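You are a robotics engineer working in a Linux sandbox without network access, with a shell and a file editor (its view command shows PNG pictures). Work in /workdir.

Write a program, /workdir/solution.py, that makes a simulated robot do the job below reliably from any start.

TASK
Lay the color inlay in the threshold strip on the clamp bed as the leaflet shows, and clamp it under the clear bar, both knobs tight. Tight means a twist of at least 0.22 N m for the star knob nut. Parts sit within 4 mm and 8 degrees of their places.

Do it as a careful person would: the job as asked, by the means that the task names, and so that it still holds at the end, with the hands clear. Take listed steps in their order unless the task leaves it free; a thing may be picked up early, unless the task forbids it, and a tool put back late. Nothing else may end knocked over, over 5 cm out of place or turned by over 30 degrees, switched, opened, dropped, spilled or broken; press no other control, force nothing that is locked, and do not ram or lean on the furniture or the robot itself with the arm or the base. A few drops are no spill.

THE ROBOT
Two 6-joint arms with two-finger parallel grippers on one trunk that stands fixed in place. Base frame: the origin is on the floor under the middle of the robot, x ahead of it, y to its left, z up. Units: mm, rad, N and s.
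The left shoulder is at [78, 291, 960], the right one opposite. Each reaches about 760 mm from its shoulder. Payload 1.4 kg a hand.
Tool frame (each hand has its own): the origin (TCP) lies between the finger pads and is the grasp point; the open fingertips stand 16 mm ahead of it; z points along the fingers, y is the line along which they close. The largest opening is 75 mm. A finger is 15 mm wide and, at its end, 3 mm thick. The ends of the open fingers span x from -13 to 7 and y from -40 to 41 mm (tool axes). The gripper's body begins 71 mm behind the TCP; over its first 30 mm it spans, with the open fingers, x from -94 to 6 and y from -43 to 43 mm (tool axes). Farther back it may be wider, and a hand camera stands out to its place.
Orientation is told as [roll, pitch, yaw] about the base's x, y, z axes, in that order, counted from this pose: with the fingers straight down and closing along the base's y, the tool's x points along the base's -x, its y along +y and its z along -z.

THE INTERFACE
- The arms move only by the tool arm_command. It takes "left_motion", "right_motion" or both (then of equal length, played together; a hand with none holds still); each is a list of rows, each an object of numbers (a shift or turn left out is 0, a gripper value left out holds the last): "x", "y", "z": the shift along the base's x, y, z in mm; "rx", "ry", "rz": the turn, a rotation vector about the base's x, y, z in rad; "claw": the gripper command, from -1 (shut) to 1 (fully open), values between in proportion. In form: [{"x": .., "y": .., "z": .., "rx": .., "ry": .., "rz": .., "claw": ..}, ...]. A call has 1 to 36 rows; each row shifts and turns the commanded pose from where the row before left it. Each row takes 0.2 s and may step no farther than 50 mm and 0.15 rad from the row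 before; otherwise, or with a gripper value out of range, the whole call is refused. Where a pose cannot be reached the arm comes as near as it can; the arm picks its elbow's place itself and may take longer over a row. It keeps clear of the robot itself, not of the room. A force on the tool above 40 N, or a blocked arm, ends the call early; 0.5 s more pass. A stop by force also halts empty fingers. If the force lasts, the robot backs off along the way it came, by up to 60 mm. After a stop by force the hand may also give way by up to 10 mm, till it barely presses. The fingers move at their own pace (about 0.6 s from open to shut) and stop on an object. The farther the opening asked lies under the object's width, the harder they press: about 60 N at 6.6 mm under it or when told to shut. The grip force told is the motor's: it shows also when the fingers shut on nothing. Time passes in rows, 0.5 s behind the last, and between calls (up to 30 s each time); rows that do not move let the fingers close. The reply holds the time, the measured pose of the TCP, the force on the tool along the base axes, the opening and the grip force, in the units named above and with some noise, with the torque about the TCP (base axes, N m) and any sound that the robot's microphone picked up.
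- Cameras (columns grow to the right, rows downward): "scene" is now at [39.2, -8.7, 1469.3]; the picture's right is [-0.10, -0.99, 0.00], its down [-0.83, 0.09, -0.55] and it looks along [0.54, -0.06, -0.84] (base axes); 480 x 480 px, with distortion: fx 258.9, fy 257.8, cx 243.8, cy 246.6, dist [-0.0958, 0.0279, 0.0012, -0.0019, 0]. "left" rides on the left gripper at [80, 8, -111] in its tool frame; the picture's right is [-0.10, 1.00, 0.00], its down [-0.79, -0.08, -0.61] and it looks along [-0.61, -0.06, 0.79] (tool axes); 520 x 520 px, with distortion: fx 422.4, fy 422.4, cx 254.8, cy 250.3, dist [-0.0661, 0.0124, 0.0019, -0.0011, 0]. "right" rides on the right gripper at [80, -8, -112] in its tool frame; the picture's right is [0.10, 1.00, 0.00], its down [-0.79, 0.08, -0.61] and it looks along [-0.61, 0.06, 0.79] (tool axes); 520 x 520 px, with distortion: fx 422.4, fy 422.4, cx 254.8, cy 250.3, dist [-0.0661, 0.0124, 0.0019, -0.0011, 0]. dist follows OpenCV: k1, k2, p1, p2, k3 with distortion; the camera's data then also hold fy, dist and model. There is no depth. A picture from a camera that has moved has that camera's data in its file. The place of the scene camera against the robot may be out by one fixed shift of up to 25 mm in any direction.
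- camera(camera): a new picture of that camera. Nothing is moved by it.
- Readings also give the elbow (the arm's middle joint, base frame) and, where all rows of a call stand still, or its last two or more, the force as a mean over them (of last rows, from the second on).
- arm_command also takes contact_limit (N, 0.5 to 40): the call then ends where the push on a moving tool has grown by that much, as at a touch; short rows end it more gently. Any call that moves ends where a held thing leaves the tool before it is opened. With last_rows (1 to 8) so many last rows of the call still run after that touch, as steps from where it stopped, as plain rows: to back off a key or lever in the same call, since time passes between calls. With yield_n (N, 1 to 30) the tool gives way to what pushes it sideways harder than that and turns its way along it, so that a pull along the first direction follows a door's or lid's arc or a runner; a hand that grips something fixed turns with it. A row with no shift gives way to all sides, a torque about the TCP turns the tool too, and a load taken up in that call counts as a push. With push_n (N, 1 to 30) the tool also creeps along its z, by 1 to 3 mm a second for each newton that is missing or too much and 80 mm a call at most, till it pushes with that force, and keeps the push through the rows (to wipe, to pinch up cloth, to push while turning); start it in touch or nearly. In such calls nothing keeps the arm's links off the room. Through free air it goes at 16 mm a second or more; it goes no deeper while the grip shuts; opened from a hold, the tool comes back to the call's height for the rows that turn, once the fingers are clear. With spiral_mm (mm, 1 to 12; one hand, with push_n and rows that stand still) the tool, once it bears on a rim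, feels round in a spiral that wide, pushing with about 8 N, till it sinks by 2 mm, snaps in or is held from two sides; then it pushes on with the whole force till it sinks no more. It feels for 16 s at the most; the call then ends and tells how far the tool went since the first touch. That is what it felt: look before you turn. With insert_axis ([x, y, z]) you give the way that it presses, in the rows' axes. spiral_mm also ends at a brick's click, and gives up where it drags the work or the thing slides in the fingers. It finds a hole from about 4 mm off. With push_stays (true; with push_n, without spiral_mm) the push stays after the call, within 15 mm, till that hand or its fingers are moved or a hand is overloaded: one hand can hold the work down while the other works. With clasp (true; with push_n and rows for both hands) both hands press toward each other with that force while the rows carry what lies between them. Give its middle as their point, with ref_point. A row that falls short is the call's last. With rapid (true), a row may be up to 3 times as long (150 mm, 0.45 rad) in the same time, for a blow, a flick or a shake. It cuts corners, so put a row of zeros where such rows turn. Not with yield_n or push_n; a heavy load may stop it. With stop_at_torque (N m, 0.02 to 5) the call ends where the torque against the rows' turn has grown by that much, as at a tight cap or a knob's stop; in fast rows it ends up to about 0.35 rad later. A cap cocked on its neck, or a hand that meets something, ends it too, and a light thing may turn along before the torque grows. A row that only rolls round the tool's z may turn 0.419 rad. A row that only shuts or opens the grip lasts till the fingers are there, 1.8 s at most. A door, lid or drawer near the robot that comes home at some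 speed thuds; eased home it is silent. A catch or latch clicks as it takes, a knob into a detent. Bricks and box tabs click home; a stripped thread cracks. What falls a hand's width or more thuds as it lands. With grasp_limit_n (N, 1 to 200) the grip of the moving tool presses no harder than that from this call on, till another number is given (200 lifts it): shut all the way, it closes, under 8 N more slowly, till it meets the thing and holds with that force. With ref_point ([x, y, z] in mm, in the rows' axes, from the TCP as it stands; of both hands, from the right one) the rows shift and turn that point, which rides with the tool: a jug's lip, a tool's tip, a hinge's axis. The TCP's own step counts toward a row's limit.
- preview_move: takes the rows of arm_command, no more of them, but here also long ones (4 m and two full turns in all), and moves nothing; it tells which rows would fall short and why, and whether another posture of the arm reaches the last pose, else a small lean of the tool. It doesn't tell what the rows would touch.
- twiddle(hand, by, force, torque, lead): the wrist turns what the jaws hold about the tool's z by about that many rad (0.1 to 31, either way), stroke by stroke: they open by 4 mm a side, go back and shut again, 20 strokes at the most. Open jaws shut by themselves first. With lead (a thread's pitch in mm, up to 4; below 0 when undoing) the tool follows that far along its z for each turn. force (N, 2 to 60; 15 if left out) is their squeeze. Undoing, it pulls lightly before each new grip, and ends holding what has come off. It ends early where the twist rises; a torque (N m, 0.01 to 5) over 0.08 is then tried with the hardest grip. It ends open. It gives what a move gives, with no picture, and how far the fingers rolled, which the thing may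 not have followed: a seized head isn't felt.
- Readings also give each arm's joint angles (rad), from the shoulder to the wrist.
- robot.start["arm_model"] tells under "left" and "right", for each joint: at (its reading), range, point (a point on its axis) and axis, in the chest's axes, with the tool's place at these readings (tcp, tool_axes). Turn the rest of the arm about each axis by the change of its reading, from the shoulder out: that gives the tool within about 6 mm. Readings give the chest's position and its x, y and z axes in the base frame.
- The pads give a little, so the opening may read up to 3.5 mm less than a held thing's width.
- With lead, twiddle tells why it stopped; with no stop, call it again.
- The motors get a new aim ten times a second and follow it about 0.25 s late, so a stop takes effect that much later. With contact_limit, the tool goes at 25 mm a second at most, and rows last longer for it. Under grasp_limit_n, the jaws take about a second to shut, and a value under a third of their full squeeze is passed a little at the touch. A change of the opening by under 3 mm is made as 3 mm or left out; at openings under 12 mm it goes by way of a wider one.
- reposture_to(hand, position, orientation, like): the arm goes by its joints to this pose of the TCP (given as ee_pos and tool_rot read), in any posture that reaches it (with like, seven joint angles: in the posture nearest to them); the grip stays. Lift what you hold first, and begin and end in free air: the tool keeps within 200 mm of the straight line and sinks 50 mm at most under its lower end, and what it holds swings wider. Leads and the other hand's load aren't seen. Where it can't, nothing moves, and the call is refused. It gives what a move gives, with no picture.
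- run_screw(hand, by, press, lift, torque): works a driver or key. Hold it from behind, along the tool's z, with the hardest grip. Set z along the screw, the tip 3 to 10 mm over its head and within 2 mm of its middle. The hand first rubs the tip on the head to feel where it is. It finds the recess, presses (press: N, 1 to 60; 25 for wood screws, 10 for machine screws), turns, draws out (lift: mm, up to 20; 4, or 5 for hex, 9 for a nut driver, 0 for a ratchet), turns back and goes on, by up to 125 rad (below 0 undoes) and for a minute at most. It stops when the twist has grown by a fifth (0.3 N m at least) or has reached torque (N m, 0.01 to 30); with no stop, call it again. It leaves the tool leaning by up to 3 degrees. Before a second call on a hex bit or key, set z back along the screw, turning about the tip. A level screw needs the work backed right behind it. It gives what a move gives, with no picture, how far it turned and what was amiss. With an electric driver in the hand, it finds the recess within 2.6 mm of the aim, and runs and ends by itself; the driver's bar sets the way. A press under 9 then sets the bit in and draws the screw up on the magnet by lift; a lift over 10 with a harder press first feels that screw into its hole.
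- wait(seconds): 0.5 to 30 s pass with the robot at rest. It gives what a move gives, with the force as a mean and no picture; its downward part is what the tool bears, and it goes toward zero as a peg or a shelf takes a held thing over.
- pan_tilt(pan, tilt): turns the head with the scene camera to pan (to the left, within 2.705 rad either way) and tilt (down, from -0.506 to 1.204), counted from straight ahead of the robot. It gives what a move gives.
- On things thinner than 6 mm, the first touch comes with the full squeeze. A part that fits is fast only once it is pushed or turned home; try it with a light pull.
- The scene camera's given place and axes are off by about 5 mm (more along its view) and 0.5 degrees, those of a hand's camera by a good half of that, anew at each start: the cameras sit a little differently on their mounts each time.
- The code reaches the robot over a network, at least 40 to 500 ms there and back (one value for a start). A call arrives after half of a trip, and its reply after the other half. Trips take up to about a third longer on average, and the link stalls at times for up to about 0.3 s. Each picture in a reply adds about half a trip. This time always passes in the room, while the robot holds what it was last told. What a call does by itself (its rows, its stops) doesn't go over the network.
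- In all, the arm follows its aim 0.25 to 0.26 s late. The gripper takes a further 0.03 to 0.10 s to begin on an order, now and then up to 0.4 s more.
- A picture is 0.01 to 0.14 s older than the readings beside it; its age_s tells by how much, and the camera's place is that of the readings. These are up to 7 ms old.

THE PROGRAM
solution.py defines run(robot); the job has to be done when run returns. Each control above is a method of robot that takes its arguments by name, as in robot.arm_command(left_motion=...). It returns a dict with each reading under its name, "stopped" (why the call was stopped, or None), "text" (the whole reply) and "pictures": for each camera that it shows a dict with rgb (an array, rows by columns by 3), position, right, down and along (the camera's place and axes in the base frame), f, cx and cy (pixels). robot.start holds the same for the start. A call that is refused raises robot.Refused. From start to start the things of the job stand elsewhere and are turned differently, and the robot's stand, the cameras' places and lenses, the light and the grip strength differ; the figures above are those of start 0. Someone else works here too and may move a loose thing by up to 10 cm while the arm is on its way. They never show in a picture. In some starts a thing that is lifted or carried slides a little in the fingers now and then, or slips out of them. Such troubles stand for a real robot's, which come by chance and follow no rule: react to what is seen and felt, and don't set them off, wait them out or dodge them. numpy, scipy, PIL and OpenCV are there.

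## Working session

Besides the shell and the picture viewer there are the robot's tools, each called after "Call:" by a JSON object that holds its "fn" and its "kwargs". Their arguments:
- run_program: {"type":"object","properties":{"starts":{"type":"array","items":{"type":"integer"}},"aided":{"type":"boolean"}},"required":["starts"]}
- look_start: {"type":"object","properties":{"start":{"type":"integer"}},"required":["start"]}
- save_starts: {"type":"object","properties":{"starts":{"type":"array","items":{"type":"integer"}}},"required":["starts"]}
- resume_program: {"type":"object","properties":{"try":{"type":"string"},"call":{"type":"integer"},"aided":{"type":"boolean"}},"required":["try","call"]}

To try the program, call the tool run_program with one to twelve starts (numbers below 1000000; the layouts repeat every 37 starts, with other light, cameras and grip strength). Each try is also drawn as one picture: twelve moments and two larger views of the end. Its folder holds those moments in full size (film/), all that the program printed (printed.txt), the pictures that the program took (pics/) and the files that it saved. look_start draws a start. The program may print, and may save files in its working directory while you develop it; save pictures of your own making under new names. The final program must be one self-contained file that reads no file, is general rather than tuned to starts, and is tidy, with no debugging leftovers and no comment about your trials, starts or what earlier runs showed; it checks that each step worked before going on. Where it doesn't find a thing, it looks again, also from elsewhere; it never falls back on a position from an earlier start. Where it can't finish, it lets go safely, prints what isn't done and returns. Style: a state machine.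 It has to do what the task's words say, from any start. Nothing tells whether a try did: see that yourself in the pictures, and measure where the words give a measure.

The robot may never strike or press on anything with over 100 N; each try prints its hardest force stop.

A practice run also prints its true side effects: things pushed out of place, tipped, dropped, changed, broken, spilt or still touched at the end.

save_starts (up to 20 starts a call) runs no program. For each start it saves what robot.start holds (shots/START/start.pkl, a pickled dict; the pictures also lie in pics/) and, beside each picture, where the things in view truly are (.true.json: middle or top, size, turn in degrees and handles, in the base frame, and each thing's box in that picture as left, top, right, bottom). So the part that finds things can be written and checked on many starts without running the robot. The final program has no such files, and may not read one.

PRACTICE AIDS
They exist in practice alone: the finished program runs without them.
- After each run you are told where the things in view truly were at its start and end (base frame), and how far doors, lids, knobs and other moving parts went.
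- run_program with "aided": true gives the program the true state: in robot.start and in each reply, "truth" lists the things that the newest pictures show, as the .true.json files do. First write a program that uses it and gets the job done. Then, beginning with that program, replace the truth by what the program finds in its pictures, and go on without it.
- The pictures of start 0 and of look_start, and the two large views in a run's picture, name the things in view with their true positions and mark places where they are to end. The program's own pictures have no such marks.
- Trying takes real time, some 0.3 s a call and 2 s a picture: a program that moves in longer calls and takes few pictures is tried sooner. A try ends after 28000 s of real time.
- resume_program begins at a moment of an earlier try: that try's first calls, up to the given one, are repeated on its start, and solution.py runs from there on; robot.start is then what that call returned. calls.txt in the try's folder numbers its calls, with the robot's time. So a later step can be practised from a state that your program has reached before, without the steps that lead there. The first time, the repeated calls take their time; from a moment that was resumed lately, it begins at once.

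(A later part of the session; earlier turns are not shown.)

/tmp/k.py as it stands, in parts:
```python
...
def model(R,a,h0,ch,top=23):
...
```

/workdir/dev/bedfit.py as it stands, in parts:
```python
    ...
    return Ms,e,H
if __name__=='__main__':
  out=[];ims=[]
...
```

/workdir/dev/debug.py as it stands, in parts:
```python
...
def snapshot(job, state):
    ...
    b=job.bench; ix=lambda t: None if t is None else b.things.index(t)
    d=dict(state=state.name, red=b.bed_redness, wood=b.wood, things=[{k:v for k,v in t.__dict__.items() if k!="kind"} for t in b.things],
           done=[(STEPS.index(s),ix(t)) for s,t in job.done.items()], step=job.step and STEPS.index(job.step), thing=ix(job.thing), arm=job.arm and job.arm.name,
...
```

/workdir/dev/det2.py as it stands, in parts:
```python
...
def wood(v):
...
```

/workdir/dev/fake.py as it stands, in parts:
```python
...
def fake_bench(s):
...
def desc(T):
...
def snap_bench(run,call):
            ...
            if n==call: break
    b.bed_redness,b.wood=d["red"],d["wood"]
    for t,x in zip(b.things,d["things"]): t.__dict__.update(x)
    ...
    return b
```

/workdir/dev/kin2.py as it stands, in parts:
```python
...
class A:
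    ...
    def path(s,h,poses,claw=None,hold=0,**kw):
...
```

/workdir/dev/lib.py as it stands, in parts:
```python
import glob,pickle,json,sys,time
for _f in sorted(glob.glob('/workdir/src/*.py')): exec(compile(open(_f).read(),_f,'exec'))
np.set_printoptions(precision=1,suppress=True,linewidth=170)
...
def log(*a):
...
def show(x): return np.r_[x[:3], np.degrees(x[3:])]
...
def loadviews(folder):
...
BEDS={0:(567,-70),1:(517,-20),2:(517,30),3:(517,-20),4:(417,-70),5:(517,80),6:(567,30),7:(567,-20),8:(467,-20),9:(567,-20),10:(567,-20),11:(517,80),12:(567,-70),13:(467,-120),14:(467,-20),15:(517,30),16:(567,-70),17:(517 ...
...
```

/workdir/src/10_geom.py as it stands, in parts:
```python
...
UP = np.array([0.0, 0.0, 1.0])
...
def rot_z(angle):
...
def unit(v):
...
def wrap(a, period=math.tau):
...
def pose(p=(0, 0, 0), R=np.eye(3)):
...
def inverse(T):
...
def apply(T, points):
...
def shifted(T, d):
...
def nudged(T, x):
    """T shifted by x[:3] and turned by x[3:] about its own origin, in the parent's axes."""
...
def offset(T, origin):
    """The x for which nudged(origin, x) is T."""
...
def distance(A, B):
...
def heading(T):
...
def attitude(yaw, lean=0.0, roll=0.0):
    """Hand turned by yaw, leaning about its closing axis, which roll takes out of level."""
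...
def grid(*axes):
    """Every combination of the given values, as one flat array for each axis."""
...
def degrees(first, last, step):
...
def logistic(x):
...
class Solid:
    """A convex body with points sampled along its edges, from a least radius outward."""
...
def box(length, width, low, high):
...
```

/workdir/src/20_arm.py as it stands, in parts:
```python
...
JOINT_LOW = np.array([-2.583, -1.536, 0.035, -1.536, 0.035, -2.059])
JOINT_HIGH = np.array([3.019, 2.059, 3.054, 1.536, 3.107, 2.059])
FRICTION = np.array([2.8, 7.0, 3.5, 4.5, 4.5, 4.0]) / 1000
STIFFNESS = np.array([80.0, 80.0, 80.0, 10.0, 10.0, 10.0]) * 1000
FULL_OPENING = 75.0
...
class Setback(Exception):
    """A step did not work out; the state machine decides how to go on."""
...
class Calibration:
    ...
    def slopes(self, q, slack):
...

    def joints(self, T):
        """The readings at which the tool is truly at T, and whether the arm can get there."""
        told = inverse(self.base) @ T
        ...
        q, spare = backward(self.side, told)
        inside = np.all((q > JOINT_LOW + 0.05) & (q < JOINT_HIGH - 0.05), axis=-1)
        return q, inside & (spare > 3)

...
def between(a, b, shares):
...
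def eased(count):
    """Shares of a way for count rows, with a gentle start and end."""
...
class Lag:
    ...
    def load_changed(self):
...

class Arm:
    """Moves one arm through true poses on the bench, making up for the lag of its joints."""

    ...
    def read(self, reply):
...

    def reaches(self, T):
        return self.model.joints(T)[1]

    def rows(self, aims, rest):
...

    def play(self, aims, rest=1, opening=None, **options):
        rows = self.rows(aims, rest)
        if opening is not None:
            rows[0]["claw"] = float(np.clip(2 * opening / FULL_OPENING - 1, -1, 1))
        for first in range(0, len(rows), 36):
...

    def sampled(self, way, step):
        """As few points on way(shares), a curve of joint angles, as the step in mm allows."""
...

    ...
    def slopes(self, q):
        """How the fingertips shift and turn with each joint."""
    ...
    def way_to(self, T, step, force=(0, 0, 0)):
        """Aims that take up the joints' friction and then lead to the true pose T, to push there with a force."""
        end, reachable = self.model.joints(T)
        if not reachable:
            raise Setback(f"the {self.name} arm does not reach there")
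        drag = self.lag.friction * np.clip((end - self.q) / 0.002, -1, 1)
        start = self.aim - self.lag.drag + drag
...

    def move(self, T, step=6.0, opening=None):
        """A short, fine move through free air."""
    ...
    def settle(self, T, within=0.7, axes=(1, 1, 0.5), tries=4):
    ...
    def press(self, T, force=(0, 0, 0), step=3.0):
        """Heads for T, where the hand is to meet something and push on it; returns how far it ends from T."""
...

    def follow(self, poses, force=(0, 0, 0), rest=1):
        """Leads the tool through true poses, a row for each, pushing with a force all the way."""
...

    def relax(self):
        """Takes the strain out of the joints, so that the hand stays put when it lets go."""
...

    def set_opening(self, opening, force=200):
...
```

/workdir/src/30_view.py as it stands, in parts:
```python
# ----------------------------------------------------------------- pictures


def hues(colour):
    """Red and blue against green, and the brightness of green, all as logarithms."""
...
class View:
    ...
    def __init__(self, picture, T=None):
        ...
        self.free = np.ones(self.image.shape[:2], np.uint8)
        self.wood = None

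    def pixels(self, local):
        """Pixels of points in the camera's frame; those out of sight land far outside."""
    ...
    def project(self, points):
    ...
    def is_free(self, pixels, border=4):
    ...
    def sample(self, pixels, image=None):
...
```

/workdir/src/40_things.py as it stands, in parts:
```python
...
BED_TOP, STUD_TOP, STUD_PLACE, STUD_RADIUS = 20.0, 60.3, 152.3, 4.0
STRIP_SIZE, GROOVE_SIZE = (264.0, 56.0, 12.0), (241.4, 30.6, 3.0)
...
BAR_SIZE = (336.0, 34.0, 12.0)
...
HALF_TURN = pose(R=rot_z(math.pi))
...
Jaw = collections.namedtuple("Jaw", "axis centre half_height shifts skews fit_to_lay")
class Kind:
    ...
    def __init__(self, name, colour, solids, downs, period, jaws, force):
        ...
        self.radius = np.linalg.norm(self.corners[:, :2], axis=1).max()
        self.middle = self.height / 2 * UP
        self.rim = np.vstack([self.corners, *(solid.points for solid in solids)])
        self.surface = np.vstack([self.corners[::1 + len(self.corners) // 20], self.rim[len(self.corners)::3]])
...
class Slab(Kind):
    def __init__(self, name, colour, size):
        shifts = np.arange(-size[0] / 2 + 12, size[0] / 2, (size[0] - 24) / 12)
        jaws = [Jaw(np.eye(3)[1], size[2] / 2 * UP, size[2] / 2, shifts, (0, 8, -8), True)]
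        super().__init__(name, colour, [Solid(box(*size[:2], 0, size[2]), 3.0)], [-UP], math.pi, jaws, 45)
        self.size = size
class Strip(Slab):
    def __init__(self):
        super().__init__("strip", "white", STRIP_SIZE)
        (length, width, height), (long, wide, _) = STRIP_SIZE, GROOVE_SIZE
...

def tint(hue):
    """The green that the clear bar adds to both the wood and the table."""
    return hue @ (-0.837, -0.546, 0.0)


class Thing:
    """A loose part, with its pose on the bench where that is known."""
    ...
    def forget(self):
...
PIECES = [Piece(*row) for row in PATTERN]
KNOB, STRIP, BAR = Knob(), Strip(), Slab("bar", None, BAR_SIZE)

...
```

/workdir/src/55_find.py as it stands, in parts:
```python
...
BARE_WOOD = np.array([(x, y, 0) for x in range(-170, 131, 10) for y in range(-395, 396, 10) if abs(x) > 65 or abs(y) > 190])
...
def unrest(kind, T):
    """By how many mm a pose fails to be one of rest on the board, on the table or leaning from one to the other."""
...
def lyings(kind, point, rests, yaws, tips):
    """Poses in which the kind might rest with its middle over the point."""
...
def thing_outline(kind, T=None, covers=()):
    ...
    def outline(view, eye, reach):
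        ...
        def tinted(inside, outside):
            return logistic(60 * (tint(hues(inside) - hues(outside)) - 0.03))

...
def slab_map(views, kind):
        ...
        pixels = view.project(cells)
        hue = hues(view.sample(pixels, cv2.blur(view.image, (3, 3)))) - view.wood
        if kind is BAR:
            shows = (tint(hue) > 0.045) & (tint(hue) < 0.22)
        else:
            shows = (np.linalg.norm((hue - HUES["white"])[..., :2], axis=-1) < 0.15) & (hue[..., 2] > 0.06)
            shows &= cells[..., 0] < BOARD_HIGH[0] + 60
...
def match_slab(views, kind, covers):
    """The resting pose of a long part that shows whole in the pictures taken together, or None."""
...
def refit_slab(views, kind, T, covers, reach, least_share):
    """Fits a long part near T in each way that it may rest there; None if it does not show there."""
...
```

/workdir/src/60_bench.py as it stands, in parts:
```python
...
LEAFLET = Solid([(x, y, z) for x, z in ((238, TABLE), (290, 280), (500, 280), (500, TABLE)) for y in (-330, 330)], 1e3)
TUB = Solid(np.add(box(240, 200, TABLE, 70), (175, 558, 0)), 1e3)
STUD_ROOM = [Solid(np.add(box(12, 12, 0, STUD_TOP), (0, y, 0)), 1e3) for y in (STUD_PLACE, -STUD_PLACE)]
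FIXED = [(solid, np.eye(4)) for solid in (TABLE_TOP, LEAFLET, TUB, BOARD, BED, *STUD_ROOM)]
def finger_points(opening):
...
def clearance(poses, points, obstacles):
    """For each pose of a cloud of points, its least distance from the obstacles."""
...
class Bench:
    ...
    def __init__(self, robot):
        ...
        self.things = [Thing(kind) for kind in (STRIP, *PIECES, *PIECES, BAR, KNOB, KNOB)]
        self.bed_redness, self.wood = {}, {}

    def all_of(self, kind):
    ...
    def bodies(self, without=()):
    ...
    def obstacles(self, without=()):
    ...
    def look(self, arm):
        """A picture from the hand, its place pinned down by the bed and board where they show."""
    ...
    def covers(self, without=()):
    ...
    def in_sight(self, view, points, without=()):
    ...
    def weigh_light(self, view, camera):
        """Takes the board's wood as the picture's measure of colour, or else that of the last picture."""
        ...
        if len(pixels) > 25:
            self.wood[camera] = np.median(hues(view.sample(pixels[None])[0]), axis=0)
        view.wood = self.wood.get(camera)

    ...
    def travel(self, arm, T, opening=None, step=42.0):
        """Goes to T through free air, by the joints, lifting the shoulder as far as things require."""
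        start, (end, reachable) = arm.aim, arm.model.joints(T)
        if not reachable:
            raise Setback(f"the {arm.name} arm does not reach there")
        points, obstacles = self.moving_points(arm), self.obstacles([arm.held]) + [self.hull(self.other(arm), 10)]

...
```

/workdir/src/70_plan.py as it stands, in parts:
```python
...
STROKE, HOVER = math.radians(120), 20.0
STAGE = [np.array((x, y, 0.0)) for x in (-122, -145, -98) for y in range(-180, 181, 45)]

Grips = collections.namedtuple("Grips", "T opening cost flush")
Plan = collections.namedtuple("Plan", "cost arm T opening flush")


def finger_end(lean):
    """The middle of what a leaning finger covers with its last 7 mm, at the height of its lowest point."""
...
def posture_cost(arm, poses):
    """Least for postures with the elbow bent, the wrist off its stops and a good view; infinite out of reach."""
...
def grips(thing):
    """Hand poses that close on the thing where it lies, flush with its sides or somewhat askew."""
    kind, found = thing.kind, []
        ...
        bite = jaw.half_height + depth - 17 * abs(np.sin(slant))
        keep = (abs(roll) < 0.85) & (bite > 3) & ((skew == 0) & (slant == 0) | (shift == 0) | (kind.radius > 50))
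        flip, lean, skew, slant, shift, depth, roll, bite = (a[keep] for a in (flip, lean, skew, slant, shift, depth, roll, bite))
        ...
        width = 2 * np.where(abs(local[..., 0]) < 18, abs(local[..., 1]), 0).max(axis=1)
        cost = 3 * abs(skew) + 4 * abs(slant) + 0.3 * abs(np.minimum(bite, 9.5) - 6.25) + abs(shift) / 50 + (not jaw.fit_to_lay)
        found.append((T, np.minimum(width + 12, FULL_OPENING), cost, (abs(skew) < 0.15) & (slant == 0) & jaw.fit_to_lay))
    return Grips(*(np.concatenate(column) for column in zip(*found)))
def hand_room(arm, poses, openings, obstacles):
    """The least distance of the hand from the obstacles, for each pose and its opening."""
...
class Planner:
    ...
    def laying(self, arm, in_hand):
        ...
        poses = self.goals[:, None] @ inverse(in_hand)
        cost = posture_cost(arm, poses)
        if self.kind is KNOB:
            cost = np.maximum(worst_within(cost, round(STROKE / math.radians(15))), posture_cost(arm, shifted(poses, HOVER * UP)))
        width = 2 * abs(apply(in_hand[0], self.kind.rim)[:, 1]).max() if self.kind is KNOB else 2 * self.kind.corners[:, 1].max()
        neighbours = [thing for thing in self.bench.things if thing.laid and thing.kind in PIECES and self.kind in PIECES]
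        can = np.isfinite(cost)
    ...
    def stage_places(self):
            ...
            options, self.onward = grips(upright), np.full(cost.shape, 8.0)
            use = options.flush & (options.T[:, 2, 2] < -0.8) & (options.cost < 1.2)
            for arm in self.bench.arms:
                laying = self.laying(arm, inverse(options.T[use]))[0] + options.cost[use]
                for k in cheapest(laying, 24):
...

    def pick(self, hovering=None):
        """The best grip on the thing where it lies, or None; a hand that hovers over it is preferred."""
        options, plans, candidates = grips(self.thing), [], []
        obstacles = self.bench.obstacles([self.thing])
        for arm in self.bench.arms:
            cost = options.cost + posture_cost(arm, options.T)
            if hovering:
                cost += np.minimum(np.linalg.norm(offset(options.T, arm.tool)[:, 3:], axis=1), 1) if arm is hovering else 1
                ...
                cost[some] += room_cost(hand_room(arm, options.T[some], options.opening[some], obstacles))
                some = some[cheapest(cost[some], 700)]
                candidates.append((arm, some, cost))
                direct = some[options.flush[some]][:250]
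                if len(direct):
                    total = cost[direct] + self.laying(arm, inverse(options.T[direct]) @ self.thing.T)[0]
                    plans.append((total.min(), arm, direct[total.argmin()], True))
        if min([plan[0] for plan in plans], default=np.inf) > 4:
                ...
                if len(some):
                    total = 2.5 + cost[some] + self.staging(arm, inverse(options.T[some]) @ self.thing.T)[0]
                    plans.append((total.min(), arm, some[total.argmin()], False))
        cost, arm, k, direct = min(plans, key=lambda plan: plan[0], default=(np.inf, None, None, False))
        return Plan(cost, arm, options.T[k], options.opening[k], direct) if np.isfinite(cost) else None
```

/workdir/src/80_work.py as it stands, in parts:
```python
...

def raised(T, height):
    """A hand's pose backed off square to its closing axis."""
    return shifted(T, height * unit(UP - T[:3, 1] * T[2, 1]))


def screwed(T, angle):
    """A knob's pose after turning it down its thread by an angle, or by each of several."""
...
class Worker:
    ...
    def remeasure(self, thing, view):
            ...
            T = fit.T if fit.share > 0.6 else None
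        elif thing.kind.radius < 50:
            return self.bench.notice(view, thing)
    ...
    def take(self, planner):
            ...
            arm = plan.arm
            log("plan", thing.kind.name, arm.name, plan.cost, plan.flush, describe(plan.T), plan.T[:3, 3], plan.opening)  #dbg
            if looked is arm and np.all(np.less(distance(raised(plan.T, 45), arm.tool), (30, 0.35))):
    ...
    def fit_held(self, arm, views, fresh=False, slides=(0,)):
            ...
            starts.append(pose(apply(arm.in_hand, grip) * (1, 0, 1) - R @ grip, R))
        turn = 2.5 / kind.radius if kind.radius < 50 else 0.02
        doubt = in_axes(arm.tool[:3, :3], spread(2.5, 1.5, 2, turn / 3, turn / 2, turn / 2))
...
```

View /tmp/m.png

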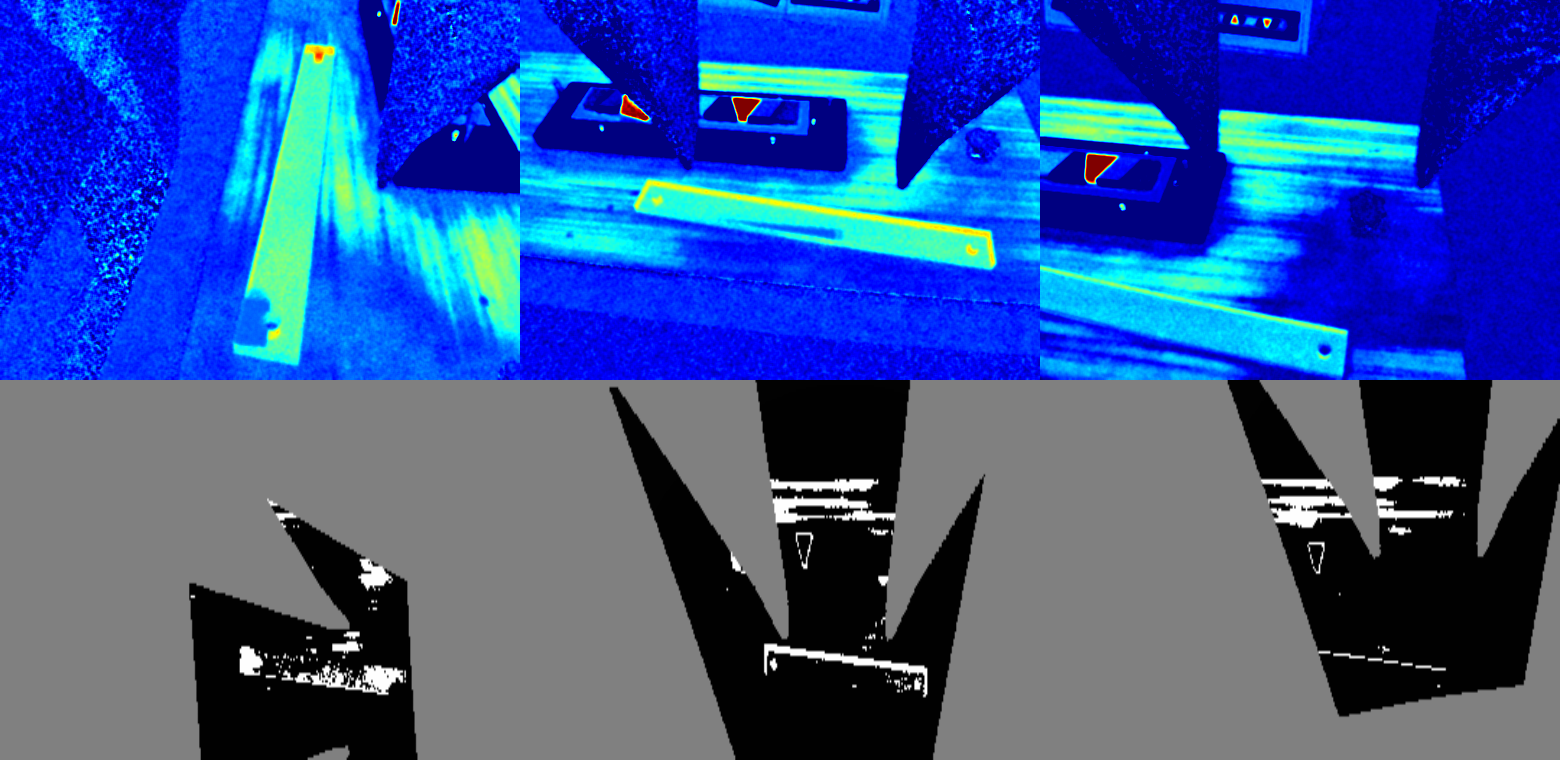

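```bash
cd /workdir; cat > /tmp/b5.py <<'E'
exec(open('/workdir/dev/fake.py').read())
np.set_printoptions(precision=3,suppress=True,linewidth=170)
V=loadviews('runs/019_start4'); b=snap_bench('019_start4',471); bar=b.all_of(BAR)[0]; bar.T=pose((-116.8,-134.3,0),rot_z(1.48))
for i in (95,96,5):
    v=V[i]; c=v.sample(v.project(BARE_WOOD[b.in_sight(v,BARE_WOOD)])[None],cv2.blur(v.image,(3,3)))[0]; h=hues(c)
    print(i,np.median(h,axis=0))
    for lo in (100,150,180,195,205,215,225,235):
        k=(c[:,1]>=lo)&(c[:,1]<lo+(10 if lo>190 else 30 if lo<160 else 15))
        if k.sum()>3: print('  ',lo,k.sum(),np.median(c[k],axis=0),np.median(h[k],axis=0),np.median(tint(h[k])).round(3))
    P=apply(bar.T,np.c_[np.linspace(-140,140,50),np.zeros(50),np.full(50,12)]); px=v.project(P); k=v.is_free(px)
    if k.any(): c=v.sample(px[k][None])[0]; print('  bar',np.median(c,axis=0),np.median(hues(c),axis=0),np.median(tint(hues(c))))
E
python3 /tmp/b5.py
```

```text
95 [ 0.142 -0.271  5.41 ]
   150 20 [214.384 174.811 129.404] [ 0.2   -0.284  5.186] -0.011
   180 72 [227.686 188.306 143.717] [ 0.186 -0.252  5.259] -0.017
   195 66 [244.888 200.985 151.006] [ 0.19  -0.289  5.323] -0.005
   205 135 [252.505 210.342 155.472] [ 0.175 -0.298  5.368] 0.012
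   215 223 [254.049 219.905 165.112] [ 0.14  -0.281  5.411] 0.036
   225 187 [254.343 229.497 178.528] [ 0.1   -0.246  5.453] 0.049
   235 88 [254.633 239.189 187.273] [ 0.062 -0.242  5.494] 0.079
  bar [190.115 181.912 149.468] [ 0.048 -0.194  5.225] 0.06778904414176942
96 [ 0.109 -0.288  5.443]
   150 20 [214.131 173.398 123.991] [ 0.206 -0.317  5.178] 0.001
   180 66 [231.577 190.166 140.342] [ 0.199 -0.3    5.269] -0.004
   195 53 [239.472 198.462 150.759] [ 0.187 -0.266  5.311] -0.01
   205 70 [253.318 210.587 154.93 ] [ 0.178 -0.303  5.369] 0.009
   215 112 [254.182 221.132 162.711] [ 0.137 -0.301  5.417] 0.041
   225 189 [254.127 230.688 170.876] [ 0.094 -0.3    5.458] 0.081
   235 119 [254.4   239.491 182.138] [ 0.059 -0.278  5.495] 0.107
  bar [201.16  190.975 155.469] [ 0.049 -0.202  5.273] 0.0706908552646637
5 [ 0.136 -0.262  5.258]
   100 4 [126.009 129.095  99.82 ] [-0.014 -0.251  4.891] 0.149
   150 67 [208.164 172.915 127.111] [ 0.182 -0.292  5.176] 0.006
   180 136 [217.927 188.381 144.621] [ 0.146 -0.243  5.259] 0.015
   195 41 [227.441 198.661 152.819] [ 0.121 -0.268  5.312] 0.034
   205 41 [233.433 209.241 160.841] [ 0.104 -0.263  5.362] 0.057
   215 5 [234.696 216.645 167.538] [ 0.079 -0.252  5.397] 0.07
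```

```bash
cd /workdir; git log --oneline 2>/dev/null | head -3; [ -d .git ] || (git init -q . && printf 'runs\nshots\nstart0\n' > .gitignore); git add -A >/dev/null 2>&1; git -c user.name=x -c user.email=x@x commit -qm "before clasp" ; cat > /tmp/e1.py <<'E'
import re
def sub(path, old, new, count=1):
    s=open(path).read()
    assert s.count(old)>=1, (path, old)
    assert count!=1 or s.count(old)==1, (path, old, s.count(old))
    open(path,'w').write(s.replace(old,new))
E
cp /tmp/e1.py dev/ed.py; cat > /tmp/e2.py <<'E'
exec(open('/workdir/dev/ed.py').read())
A='/workdir/src/20_arm.py'
sub(A,"JOINT_HIGH = np.array([3.019, 2.059, 3.054, 1.536, 3.107, 2.059])","JOINT_HIGH = np.array([3.019, 2.059, 2.7, 1.536, 3.107, 2.059])")
sub(A,'''    def joints(self, T):
        """The readings at which the tool is truly at T, and whether the arm can get there."""''','''    def joints(self, T, margin=0.08):
        """The readings at which the tool is truly at T, and whether the arm gets there with a margin to its stops."""''')
sub(A,'''        inside = np.all((q > JOINT_LOW + 0.05) & (q < JOINT_HIGH - 0.05), axis=-1)
        return q, inside & (spare > 3)''','''        inside = np.all((q > JOINT_LOW + margin) & (q < JOINT_HIGH - margin), axis=-1)
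        return q, inside & (spare > 0.5 + 40 * margin)''')
sub(A,'''    def reaches(self, T):
        return self.model.joints(T)[1]
''','''    def joints(self, poses):
        q, reachable = self.model.joints(poses, 0.0)
        if not reachable.all():
            raise Setback(f"the {self.name} arm does not reach there")
        return q
''')
s=open(A).read()
i=s.index("    def play(self, aims"); j=s.index("    def sampled(")
s=s[:i]+'''    def play(self, aims, rest=1, opening=None, **options):
        play({self: aims}, rest, opening, **options)

'''+s[j:]
s=s.replace('''        end, reachable = self.model.joints(T)
        if not reachable:
            raise Setback(f"the {self.name} arm does not reach there")
        drag =''','''        end = self.joints(T)
        drag =''')
i=s.index("    def follow(self, poses"); j=s.index("    def relax(")
s=s[:i]+'''    def way_along(self, poses, forces):
        """Aims that lead the tool through true poses, a row for each, pushing with one force or one for each."""
        joints = self.joints(poses)
        drags = self.lag.friction * np.clip(np.gradient(joints, axis=0) / 0.002, -1, 1)
        forces = np.broadcast_to(forces, (len(joints), 3))
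        return joints + self.lag.sag + drags + [self.slopes(q)[:, :3] @ f / STIFFNESS for q, f in zip(joints, forces)]

    def follow(self, poses, forces=(0, 0, 0), rest=1):
        self.play(self.way_along(poses, forces), rest)

'''+s[j:]
s=s.replace('''class Arm:
''','''def play(parts, rest=1, opening=None, **options):
    """Sends one arm, or both together, through their aims, which are joint angles."""
    motions = {arm.name + "_motion": arm.rows(aims, rest) for arm, aims in parts.items()}
    for rows in motions.values():
        if opening is not None:
            rows[0]["claw"] = float(np.clip(2 * opening / FULL_OPENING - 1, -1, 1))
    for first in range(0, len(rows), 36):
        some = {name: rows[first:first + 36] for name, rows in motions.items()}
        reply = next(iter(parts)).robot.arm_command(**some, **options)
        for arm in parts:
            arm.read(reply)
        if reply["stopped"]:
            for arm in parts:
                arm.aim, arm.lag.drag = arm.q, np.zeros(6)
                arm.lag.load_changed()
            raise Setback(f"a move was {reply['stopped']}")


class Arm:
''')
open(A,'w').write(s)

B='/workdir/src/60_bench.py'
sub(B,'''        start, (end, reachable) = arm.aim, arm.model.joints(T)
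        if not reachable:
            raise Setback(f"the {arm.name} arm does not reach there")
''','''        start, end = arm.aim, arm.joints(T)
''')
sub(B,"self.bed_redness, self.wood = {}, {}","self.bed_redness, self.light = {}, {}")
sub(B,'''            self.wood[camera] = np.median(hues(view.sample(pixels[None])[0]), axis=0)
        view.wood = self.wood.get(camera)''','''            wood = view.sample(pixels[None])[0]
            self.light[camera] = (np.median(hues(wood), axis=0), np.percentile(hues(wood) @ TINT, 30),
                                  0.94 * np.percentile(wood[:, 0], 95))
        view.wood, view.untinted, view.glare = self.light.get(camera, (None, 0.0, 255.0))''')
sub('/workdir/src/30_view.py',"        self.wood = None\n",'''        self.wood, self.untinted, self.glare = None, 0.0, 255.0

    def tint(self, colours):
        """The green that the clear bar adds to both wood and table; where red is overexposed, it is feigned."""
        return (hues(colours) @ TINT - self.untinted) * (colours[..., 0] < self.glare)
''')
sub('/workdir/src/30_view.py',"# ----------------------------------------------------------------- pictures\n","# ----------------------------------------------------------------- pictures\n\nTINT = np.array([-0.837, -0.546, 0.0])\n")
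T='/workdir/src/40_things.py'
sub(T,'''def tint(hue):
    """The green that the clear bar adds to both the wood and the table."""
    return hue @ (-0.837, -0.546, 0.0)


''','')
F='/workdir/src/55_find.py'
sub(F,"logistic(60 * (tint(hues(inside) - hues(outside)) - 0.03))","logistic(60 * (view.tint(inside) - view.tint(outside) - 0.03))")
sub(F,'''        hue = hues(view.sample(pixels, cv2.blur(view.image, (3, 3)))) - view.wood
        if kind is BAR:
            shows = (tint(hue) > 0.045) & (tint(hue) < 0.22)
        else:
''','''        colours = view.sample(pixels, cv2.blur(view.image, (3, 3)))
        if kind is BAR:
            shows = abs(view.tint(colours) - 0.135) < 0.09
        else:
            hue = hues(colours) - view.wood
''')
sub('/workdir/dev/debug.py','wood=b.wood,','light=b.light,')
sub('/workdir/dev/debug.py','b.bed_redness,b.wood=d["red"],d["wood"]','b.bed_redness,b.light=d["red"],d.get("light") or {k:(w,w@TINT-0.02,240.) for k,w in d["wood"].items()}')
sub('/workdir/dev/fake.py','b.bed_redness,b.wood=d["red"],d["wood"]','b.bed_redness,b.light=d["red"],d.get("light") or {k:(w,w@TINT-0.02,240.) for k,w in d["wood"].items()}')
E
python3 /tmp/e2.py; grep -n "reaches(\|\.wood\b" src/*.py dev/checks.py | grep -v "view.wood" | head; cat > /tmp/b4.py <<'E'
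exec(open('/workdir/dev/fake.py').read())
import os
# bar detection on all recorded surveys + the start 4 views
for run in sorted(glob.glob('runs/*/views.pkl')):
    run=os.path.dirname(run); s=int(run.split('start')[1])
    if int(run[5:8]) not in (9,10,11,12,13,14,15,16,17,18,19): continue
    V=[v for v in loadviews(run)[:15] if v.name!='scene']
    if len(V)<13: continue
    b=fake_bench(s); bar=b.all_of(BAR)[0]; T0=bar.T
    if T0 is None: continue
    bar.T=None
    for v in V: b.weigh_light(v,v.name)
    out=[]; log=lambda *a: out.append(a)
    T=match_slab([v for v in V if v.wood is not None],BAR,b.covers())
    print(run[5:],round(float(out[0][2]),2),[round(o[2],2) for o in out[1:]],None if T is None else (apply(T,BAR.middle)-apply(T0,BAR.middle)))
V=loadviews('runs/019_start4'); b=snap_bench('019_start4',471); b.all_of(BAR)[0].T=None
for i in (94,95,96):
    b.weigh_light(V[i],V[i].name); out=[]; T=match_slab([V[i]],BAR,b.covers()); print(i,out[0][2],[round(o[2],2) for o in out[1:]],None if T is None else T[:3,3])
E
python3 /tmp/b4.py
```

```text
src/30_view.py:25:        self.wood, self.untinted, self.glare = None, 0.0, 255.0
src/60_bench.py:336:                            thing.T = match_slab([v for v in views[-8:] if v.wood is not None], thing.kind, self.covers())
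dev/checks.py:9:        v.wood=wood.get(v.name)
009_start0 1.52 [0.96] [ 0.6 -0.1  0.4]
009_start12 1.27 [0.96] [ 0.4 -0.3 -0.7]
009_start14 1.84 [0.94] [ 0.1 -0.6  0. ]
009_start17 1.44 [0.97] [ 0.3 -0.  -0.8]
009_start18 1.52 [0.98] [0.9 0.1 0.5]
009_start2 1.44 [0.98] [ 1.8 -0.1  0.3]
009_start5 1.39 [0.93] [ 0.3  0.2 -1. ]
009_start6 1.1 [0.91, 0.15] [ 0.5 -0.1 -0.5]
009_start7 1.41 [0.95] [ 1.2  0.  -0.5]
009_start9 1.42 [0.42, 0.96] [ 1.  -0.1 -0.4]
010_start14 1.45 [0.92] [ -1.6 -17.    0.6]
010_start5 1.46 [0.63] [  2.1 -14.5  -1. ]
011_start5 1.47 [0.97] [ 0.2 -1.3 -0.6]
012_start17 1.54 [0.97] [ 0.3 -0.  -0.8]
013_start1 1.57 [0.99, 0.32] [ 0.5 -0.1 -0.3]
013_start3 1.59 [0.98] [ 0.2 -0.1 -0.7]
016_start1 1.56 [0.99, 0.19] [0.8 0.1 0.4]
016_start3 1.62 [0.97] [ 0.4 -0.   0.3]
018_start1 1.57 [0.99, 0.2] [0.8 0.1 0.3]
018_start3 1.63 [0.97] [ 0.4 -0.   0.3]
018_start7 1.53 [0.97] [ 1.3 -0.4 -0. ]
018_start8 1.52 [0.95] [1.2 0.3 0.2]
019_start4 1.69 [0.98] [0.3 0.3 1.1]
019_start5 1.54 [0.97] [ 0.4 -0.   0.2]
94 1.8984454 [0.92] [-116.6 -132.2    0.2]
95 1.6229308 [1.0] [-117.2 -138.    -0.1]
96 0.77883965 [] Nonebash: git: command not found
bash: git: command not found
```

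```bash
cd /workdir; mkdir -p bak; cp -r src bak/01; cat > src/82_clasp.py <<'E'


class Clasp:
    """Brings the bar to the board's front, pressed end to end between the shut fingers of both hands.

    It serves where the bar lies too far off for one hand to close across it.
    """

    FORCE, GAP = 7.0, 9.0

    def __init__(self, bench, planner):
        self.bench, self.bar = bench, planner.thing
        places = planner.stage_places()[:, 6] + abs(np.array(STAGE)[:, 1] - self.bar.middle[1] / 2) / 60
        self.place = pose(STAGE[places.argmin()], rot_z(math.pi / 2))
        costs, self.holds = zip(*(self.best_hold(arm) for arm in bench.arms))
        self.cost = max(costs) if np.isfinite(places.min()) else np.inf

    def way(self):
        """The bar's poses, its x to the left: at rest, just lifted, high over its rest and its place, and put down."""
        start = self.bar.T if self.bar.T[1, 0] > 0 else self.bar.T @ HALF_TURN
        high = pose([*start[:2, 3], STUD_TOP + 20], rot_z(heading(start)))
        return np.array([start, shifted(start, 18 * UP), high, shifted(self.place, high[2, 3] * UP), self.place])

    def best_hold(self, arm):
        """The cost and the pose, in the bar's frame, of the hand that lays its fingers' edges against an end."""
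        yaw, lean, roll, low = grid(np.radians((0, 8, -8)), np.radians((0, 6, 12)), degrees(-65, 65, 2.5), (2.0, 4.5))
        R = attitude(yaw, lean, roll)
        tips = apply(pose(R=R), finger_points(0.0))
        lowest = tips[..., 2].min(axis=1)
        touch = tips[..., 2] < (lowest + BAR_SIZE[2] - low)[:, None]
        at = [BAR_SIZE[0] / 2 - np.where(touch, tips[..., 0], 99).min(axis=1),
              -(tips[..., 1] * touch).sum(axis=1) / touch.sum(axis=1), low - lowest]
        holds = pose(R=rot_z(math.pi * (arm.side > 0))) @ pose(np.stack(at, axis=1), R)
        poses = self.way()[:, None] @ holds
        cost = posture_cost(arm, poses).max(axis=0) + 12 * (abs(yaw) + lean) + 0.3 * low
        some = cheapest(cost, 200)
        for ends in poses[[0, -1]][:, some] if len(some) else ():
            for gap in (0, self.GAP):
                cost[some] += room_cost(hand_room(arm, ends @ pose((-gap, 0, 0)), 0, self.bench.obstacles([self.bar]))) / 4
        k = some[cost[some].argmin()] if len(some) else 0
        log("  hold", arm.name, cost[k], np.degrees([yaw[k], lean[k], roll[k]]), low[k])  #dbg
        return cost[k], holds[k]

    def lead(self, start, end, forces=(FORCE, FORCE), gaps=(0, 0)):
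        """Leads both hands with the bar from one pose to another, as their force and their gap to its ends change."""
        shares = np.r_[0, eased(max(10, int(distance(end, start)[0] / 9)))]
        poses = nudged(start, np.outer(shares, offset(end, start)))
        force, gap = between(*np.transpose([forces, gaps]), shares).T
        parts = {}
        for arm, hold in zip(self.bench.arms, self.holds):
            inward = arm.side * poses[:, :3, 0]
            parts[arm] = arm.way_along(shifted(poses @ hold, -gap[:, None] * inward), force[:, None] * inward)
        play(parts, 2)
        left, right = (arm.tool @ inverse(hold) for arm, hold in zip(self.bench.arms, self.holds))
        log("  clasp", show(offset(left, end)), show(offset(right, end)))  #dbg
        return (left[:3, 3] + right[:3, 3]) / 2, (left[:3, 3] - right[:3, 3]) @ end[:3, 0]

    def beside(self, T, hold, height):
        return raised(T @ hold @ pose((-self.GAP, 0, 0)), height)

    def fetch(self):
        bench, bar = self.bench, self.bar
        for arm, hold in zip(bench.arms, self.holds):
            bench.travel(arm, self.beside(self.way()[0], hold, 60), FULL_OPENING)
        T = refit_slab([bench.look(arm) for arm in bench.arms], BAR, bar.T, bench.covers([bar]), 14, 0.45)
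        bar.forget()
        if T is None:
            raise Setback("the bar is not where it was")
        bar.T = T
        way = self.way()
        for arm, hold in zip(bench.arms, self.holds):
            arm.set_opening(0, 30)
            arm.settle(self.beside(way[0], hold, 22), 2.0)
            arm.press(self.beside(way[0], hold, 0))
        bar.forget()
        self.lead(way[0], way[0], (0, self.FORCE), (self.GAP, 0))
        for start, end in zip(way, way[1:]):
            middle, slack = self.lead(start, end)
            if slack < -15:
                break
            [bench.look(arm) for arm in bench.arms if 0]  #dbg
        self.lead(end, end, (self.FORCE, 0), (0, self.GAP + 5))
        for arm, hold in zip(bench.arms, self.holds):
            arm.move(self.beside(end, hold, 50), 8, FULL_OPENING)
        bar.last_place = middle
        if slack < -15:
            raise Setback("the bar slipped from between the hands")
        bar.T = pose([*middle[:2], 0], end[:3, :3])
E
cat > /tmp/e3.py <<'E'
exec(open('/workdir/dev/ed.py').read())
T='/workdir/src/40_things.py'
sub(T,'''        shifts = np.arange(-size[0] / 2 + 12, size[0] / 2, (size[0] - 24) / 12)
        jaws = [Jaw(np.eye(3)[1], size[2] / 2 * UP, size[2] / 2, shifts, (0, 8, -8), True)]
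        super().__init__(name, colour, [Solid(box(*size[:2], 0, size[2]), 3.0)], [-UP], math.pi, jaws, 45)''',
'''        jaws = [Jaw(np.eye(3)[1], size[2] / 2 * UP, size[2] / 2, np.arange(-80, 81, 20), skews, True)]
        super().__init__(name, colour, [Solid(box(*size[:2], 0, size[2]), 3.0)], [-UP], math.pi, jaws, 60)''')
sub(T,"def __init__(self, name, colour, size):","def __init__(self, name, colour, size, skews):")
sub(T,'super().__init__("strip", "white", STRIP_SIZE)','super().__init__("strip", "white", STRIP_SIZE, (0, 8, -8))')
sub(T,'Slab("bar", None, BAR_SIZE)','Slab("bar", None, BAR_SIZE, range(-30, 31, 6))')
sub(T,"        self.middle = self.height / 2 * UP\n","        self.long, self.middle = self.radius > 50, self.height / 2 * UP\n")
import glob
for f in glob.glob('/workdir/src/*.py'):
    s=open(f).read()
    if '40_things' in f: continue
    s=s.replace("kind.radius > 50","kind.long").replace("thing.kind.radius < 50","not thing.kind.long").replace("2.5 / kind.radius if kind.radius < 50 else 0.02","0.02 if kind.long else 2.5 / kind.radius")
    open(f,'w').write(s)
P='/workdir/src/70_plan.py'
sub(P,'Grips = collections.namedtuple("Grips", "T opening cost flush")\nPlan = collections.namedtuple("Plan", "cost arm T opening flush")',
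      'Grips = collections.namedtuple("Grips", "T opening cost fit_to_lay swung")\nPlan = collections.namedtuple("Plan", "cost arm T opening swung")')
sub(P,'''    """Hand poses that close on the thing where it lies, flush with its sides or somewhat askew."""''',
'''    """Hand poses that close on the thing where it lies, flush with its sides or askew, so that it swings flush."""''')
sub(P,"(shift == 0) | (kind.long))","(shift == 0) | kind.long)")
sub(P,'''        cost = 3 * abs(skew) + 4 * abs(slant) + 0.3 * abs(np.minimum(bite, 9.5) - 6.25) + abs(shift) / 50 + (not jaw.fit_to_lay)
        found.append((T, np.minimum(width + 12, FULL_OPENING), cost, (abs(skew) < 0.15) & (slant == 0) & jaw.fit_to_lay))''',
'''        cost = 3 * abs(skew) + 4 * abs(slant) + 0.3 * abs(np.minimum(bite, 9.5) - 6.25) + (not jaw.fit_to_lay)
        cost += abs(shift) / 50 + (shift / 55) ** 4
        fit_to_lay = abs(slant) < 0.2 if kind.long else (skew == 0) & (slant == 0) & jaw.fit_to_lay
        swung = pose(level[:, :3, 3], rot_z(skew)) @ pose(-level[:, :3, 3]) @ thing.T
        found.append((T, np.minimum(width + 12, FULL_OPENING), cost, fit_to_lay, swung))''')
sub(P,'''        cost = posture_cost(arm, poses)
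        if self.kind is KNOB:
            cost = np.maximum(worst_within(cost, round(STROKE / math.radians(15))), posture_cost(arm, shifted(poses, HOVER * UP)))
''','''        cost = posture_cost(arm, poses)
        if self.kind is KNOB:
            cost = worst_within(cost, round(STROKE / math.radians(15)))
        cost[~arm.model.joints(shifted(poses, 45 * UP), 0.06)[1]] = np.inf
''')
sub(P,"use = options.flush & (options.T[:, 2, 2] < -0.8)","use = options.fit_to_lay & (options.T[:, 2, 2] < -0.8)")
sub(P,"laying = self.laying(arm, inverse(options.T[use]))[0]","laying = self.laying(arm, inverse(options.T[use]) @ options.swung[use])[0]")
sub(P,'''        obstacles = self.bench.obstacles([self.thing])
        for arm in self.bench.arms:
            cost = options.cost + posture_cost(arm, options.T)
''','''        obstacles, in_hand = self.bench.obstacles([self.thing]), inverse(options.T) @ options.swung
        for arm in self.bench.arms:
            cost = options.cost + posture_cost(arm, options.T)
            cost[~arm.model.joints(raised(options.T, 45), 0.04)[1]] = np.inf
''')
sub(P,'''                some = some[cheapest(cost[some], 700)]
''','''                if self.kind.long:
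                    cost[some] += self.swing_cost(options.swung[some])
                some = some[cheapest(cost[some], 700)]
''')
sub(P,'''                direct = some[options.flush[some]][:250]
                if len(direct):
                    total = cost[direct] + self.laying(arm, inverse(options.T[direct]) @ self.thing.T)[0]
                    plans.append((total.min(), arm, direct[total.argmin()], True))''','''                direct = some[options.fit_to_lay[some]][:250]
                if len(direct):
                    total = cost[direct] + self.laying(arm, in_hand[direct])[0]
                    plans.append((total.min(), arm, direct[total.argmin()]))''')
sub(P,'''self.staging(arm, inverse(options.T[some]) @ self.thing.T)[0]
                    plans.append((total.min(), arm, some[total.argmin()], False))
        cost, arm, k, direct = min(plans, key=lambda plan: plan[0], default=(np.inf, None, None, False))
        return Plan(cost, arm, options.T[k], options.opening[k], direct) if np.isfinite(cost) else None''','''self.staging(arm, in_hand[some])[0]
                    plans.append((total.min(), arm, some[total.argmin()]))
        cost, arm, k = min(plans, key=lambda plan: plan[0], default=(np.inf, None, None))
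        return Plan(cost, arm, options.T[k], options.opening[k], options.swung[k]) if np.isfinite(cost) else None''')
sub(P,'''    def pick(self, hovering=None):''','''    def swing_cost(self, swung):
        """A long thing that swings in the grip may brush the bed's side, but must touch nothing else."""
        others = self.bench.bodies([self.thing]) + [(LEAFLET, np.eye(4)), (TUB, np.eye(4))]
        into_bed = np.maximum(-clearance(swung, self.kind.rim * (1, 1, 0), [(BED_SIDES, np.eye(4))]), 0)
        clear = (clearance(swung, self.kind.surface, others) > 3) & (into_bed < 8) | (abs(swung - self.thing.T).max(axis=(1, 2)) < 0.01)
        return np.where(clear, np.minimum(into_bed, 8) / 5, np.inf)

    def pick(self, hovering=None):''')
sub(P,'''def finger_end(lean):''','''def raised(T, height):
    """A hand's pose backed off square to its closing axis."""
    return shifted(T, height * unit(UP - T[..., :3, 1] * T[..., 2:3, 1]))


def finger_end(lean):''')
sub('/workdir/src/60_bench.py',"STUD_ROOM =","BED_SIDES = Solid(box(96, 344, -50, 50), 1e3)\nSTUD_ROOM =")
W='/workdir/src/80_work.py'
sub(W,'''def raised(T, height):
    """A hand's pose backed off square to its closing axis."""
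    return shifted(T, height * unit(UP - T[:3, 1] * T[2, 1]))


''','')
sub(W,"plan.cost, plan.flush, describe","plan.cost, describe")
E
python3 /tmp/e3.py; cat > dev/barmc.py <<'E'
exec(open('/workdir/dev/fake.py').read())
INL=True
def prep(s):
    b=fake_bench(s); b.all_of(STRIP)[0].T=STRIP_PLACE; b.all_of(STRIP)[0].laid=True
    for k in PIECES:
        for t,seat in zip(b.all_of(k),k.seats): t.T=STRIP_PLACE@seat; t.laid=True
    return b
def rest(x,y,yaw):
    T,_=lyings(BAR,np.array([x,y,0.]),[0],[np.radians(yaw)],degrees(3,30,1)); return T[unrest(BAR,T).argmin()]
def report(tag,b):
    bar=b.all_of(BAR)[0]; t0=time.time(); pl=Planner(b,bar,BAR_PLACE); p=pl.pick(); t1=time.time(); c=Clasp(b,pl)
    s='-'
    if p:
        ih=inverse(p.T)@p.swung
        s='%.1f %s %s sw%d sh%d lay%.1f'%(p.cost,p.arm.name[0],desc(p.T),np.degrees(wrap(heading(p.swung)-heading(bar.T))),inverse(ih)[0,3],pl.laying(p.arm,ih[None])[0][0])
    print(tag,np.rint(bar.middle[:2]),round(np.degrees(heading(bar.T))%180),'|',s,'| clasp %.1f'%c.cost,'t %.1f %.1f'%(t1-t0,time.time()-t1),flush=True)
    return p,c
if __name__=='__main__' and len(sys.argv)<2:
    for s in range(20):
        b=prep(s)
        if b.all_of(BAR)[0].T is not None: report((s,BEDS[s]),b)
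E
python3 dev/barmc.py
```

```text
(0, (567, -70)) [154. -32.] 106 | - | clasp inf t 1.7 1.0
(1, (517, -20)) [130. -34.] 96 | 10.8 r y66 l-48 r0 sw-29 sh-27 lay2.8 | clasp 2.9 t 4.1 0.5
(2, (517, 30)) [193. -78.] 90 | - | clasp inf t 1.4 1.4
(3, (517, -20)) [100.   0.] 90 | 5.1 r y-96 l30 r10 sw-5 sh22 lay0.6 | clasp 1.3 t 4.8 0.5
(4, (417, -70)) [161. 141.] 72 | 7.0 l y72 l0 r-13 sw0 sh18 layinf | clasp inf t 5.9 0.3
(5, (517, 80)) [100.   0.] 90 | 3.9 l y96 l30 r-10 sw5 sh-2 lay0.3 | clasp 3.0 t 2.3 1.9
(6, (567, 30)) [118. -34.] 85 | - | clasp 2.0 t 1.4 1.4
(7, (567, -20)) [162. -65.] 103 | - | clasp inf t 1.7 1.3
(8, (467, -20)) [ 168. -116.] 89 | 8.2 r y83 l-42 r-10 sw-5 sh27 lay2.2 | clasp 5.6 t 3.5 0.3
(9, (567, -20)) [ 136. -160.] 76 | 20.8 r y64 l-48 r-8 sw-12 sh68 lay3.1 | clasp inf t 2.9 0.4
(10, (567, -20)) [159.  14.] 105 | - | clasp inf t 1.6 1.2
(11, (517, 80)) [ 96. 109.] 85 | 2.8 l y109 l24 r0 sw23 sh22 lay0.2 | clasp 4.7 t 1.9 1.8
(12, (567, -70)) [ 143. -162.] 70 | - | clasp inf t 1.6 1.4
(13, (467, -120)) [130.  10.] 86 | 1.6 r y-100 l30 r0 sw-5 sh2 lay0.3 | clasp inf t 2.1 2.0
(14, (467, -20)) [145.  -2.] 85 | 8.4 r y67 l-48 r7 sw-18 sh-28 lay2.9 | clasp inf t 3.8 0.3
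(15, (517, 30)) [100.   0.] 90 | 6.4 l y96 l24 r-10 sw5 sh-62 lay0.2 | clasp 1.4 t 5.1 0.5
(16, (567, -70)) [100.   0.] 90 | - | clasp 2.2 t 1.9 1.6
(17, (517, 30)) [100.   0.] 90 | 6.4 l y96 l24 r-10 sw5 sh-62 lay0.2 | clasp 1.4 t 4.6 0.5
(18, (467, 80)) [167.  -2.] 106 | 6.5 l y100 l36 r-3 sw-5 sh-59 lay0.4 | clasp inf t 4.4 0.5
(19, (517, -70)) [128. -17.] 89 | 7.8 r y65 l-48 r0 sw-24 sh-27 lay2.8 | clasp 3.1 t 3.9 0.5
```

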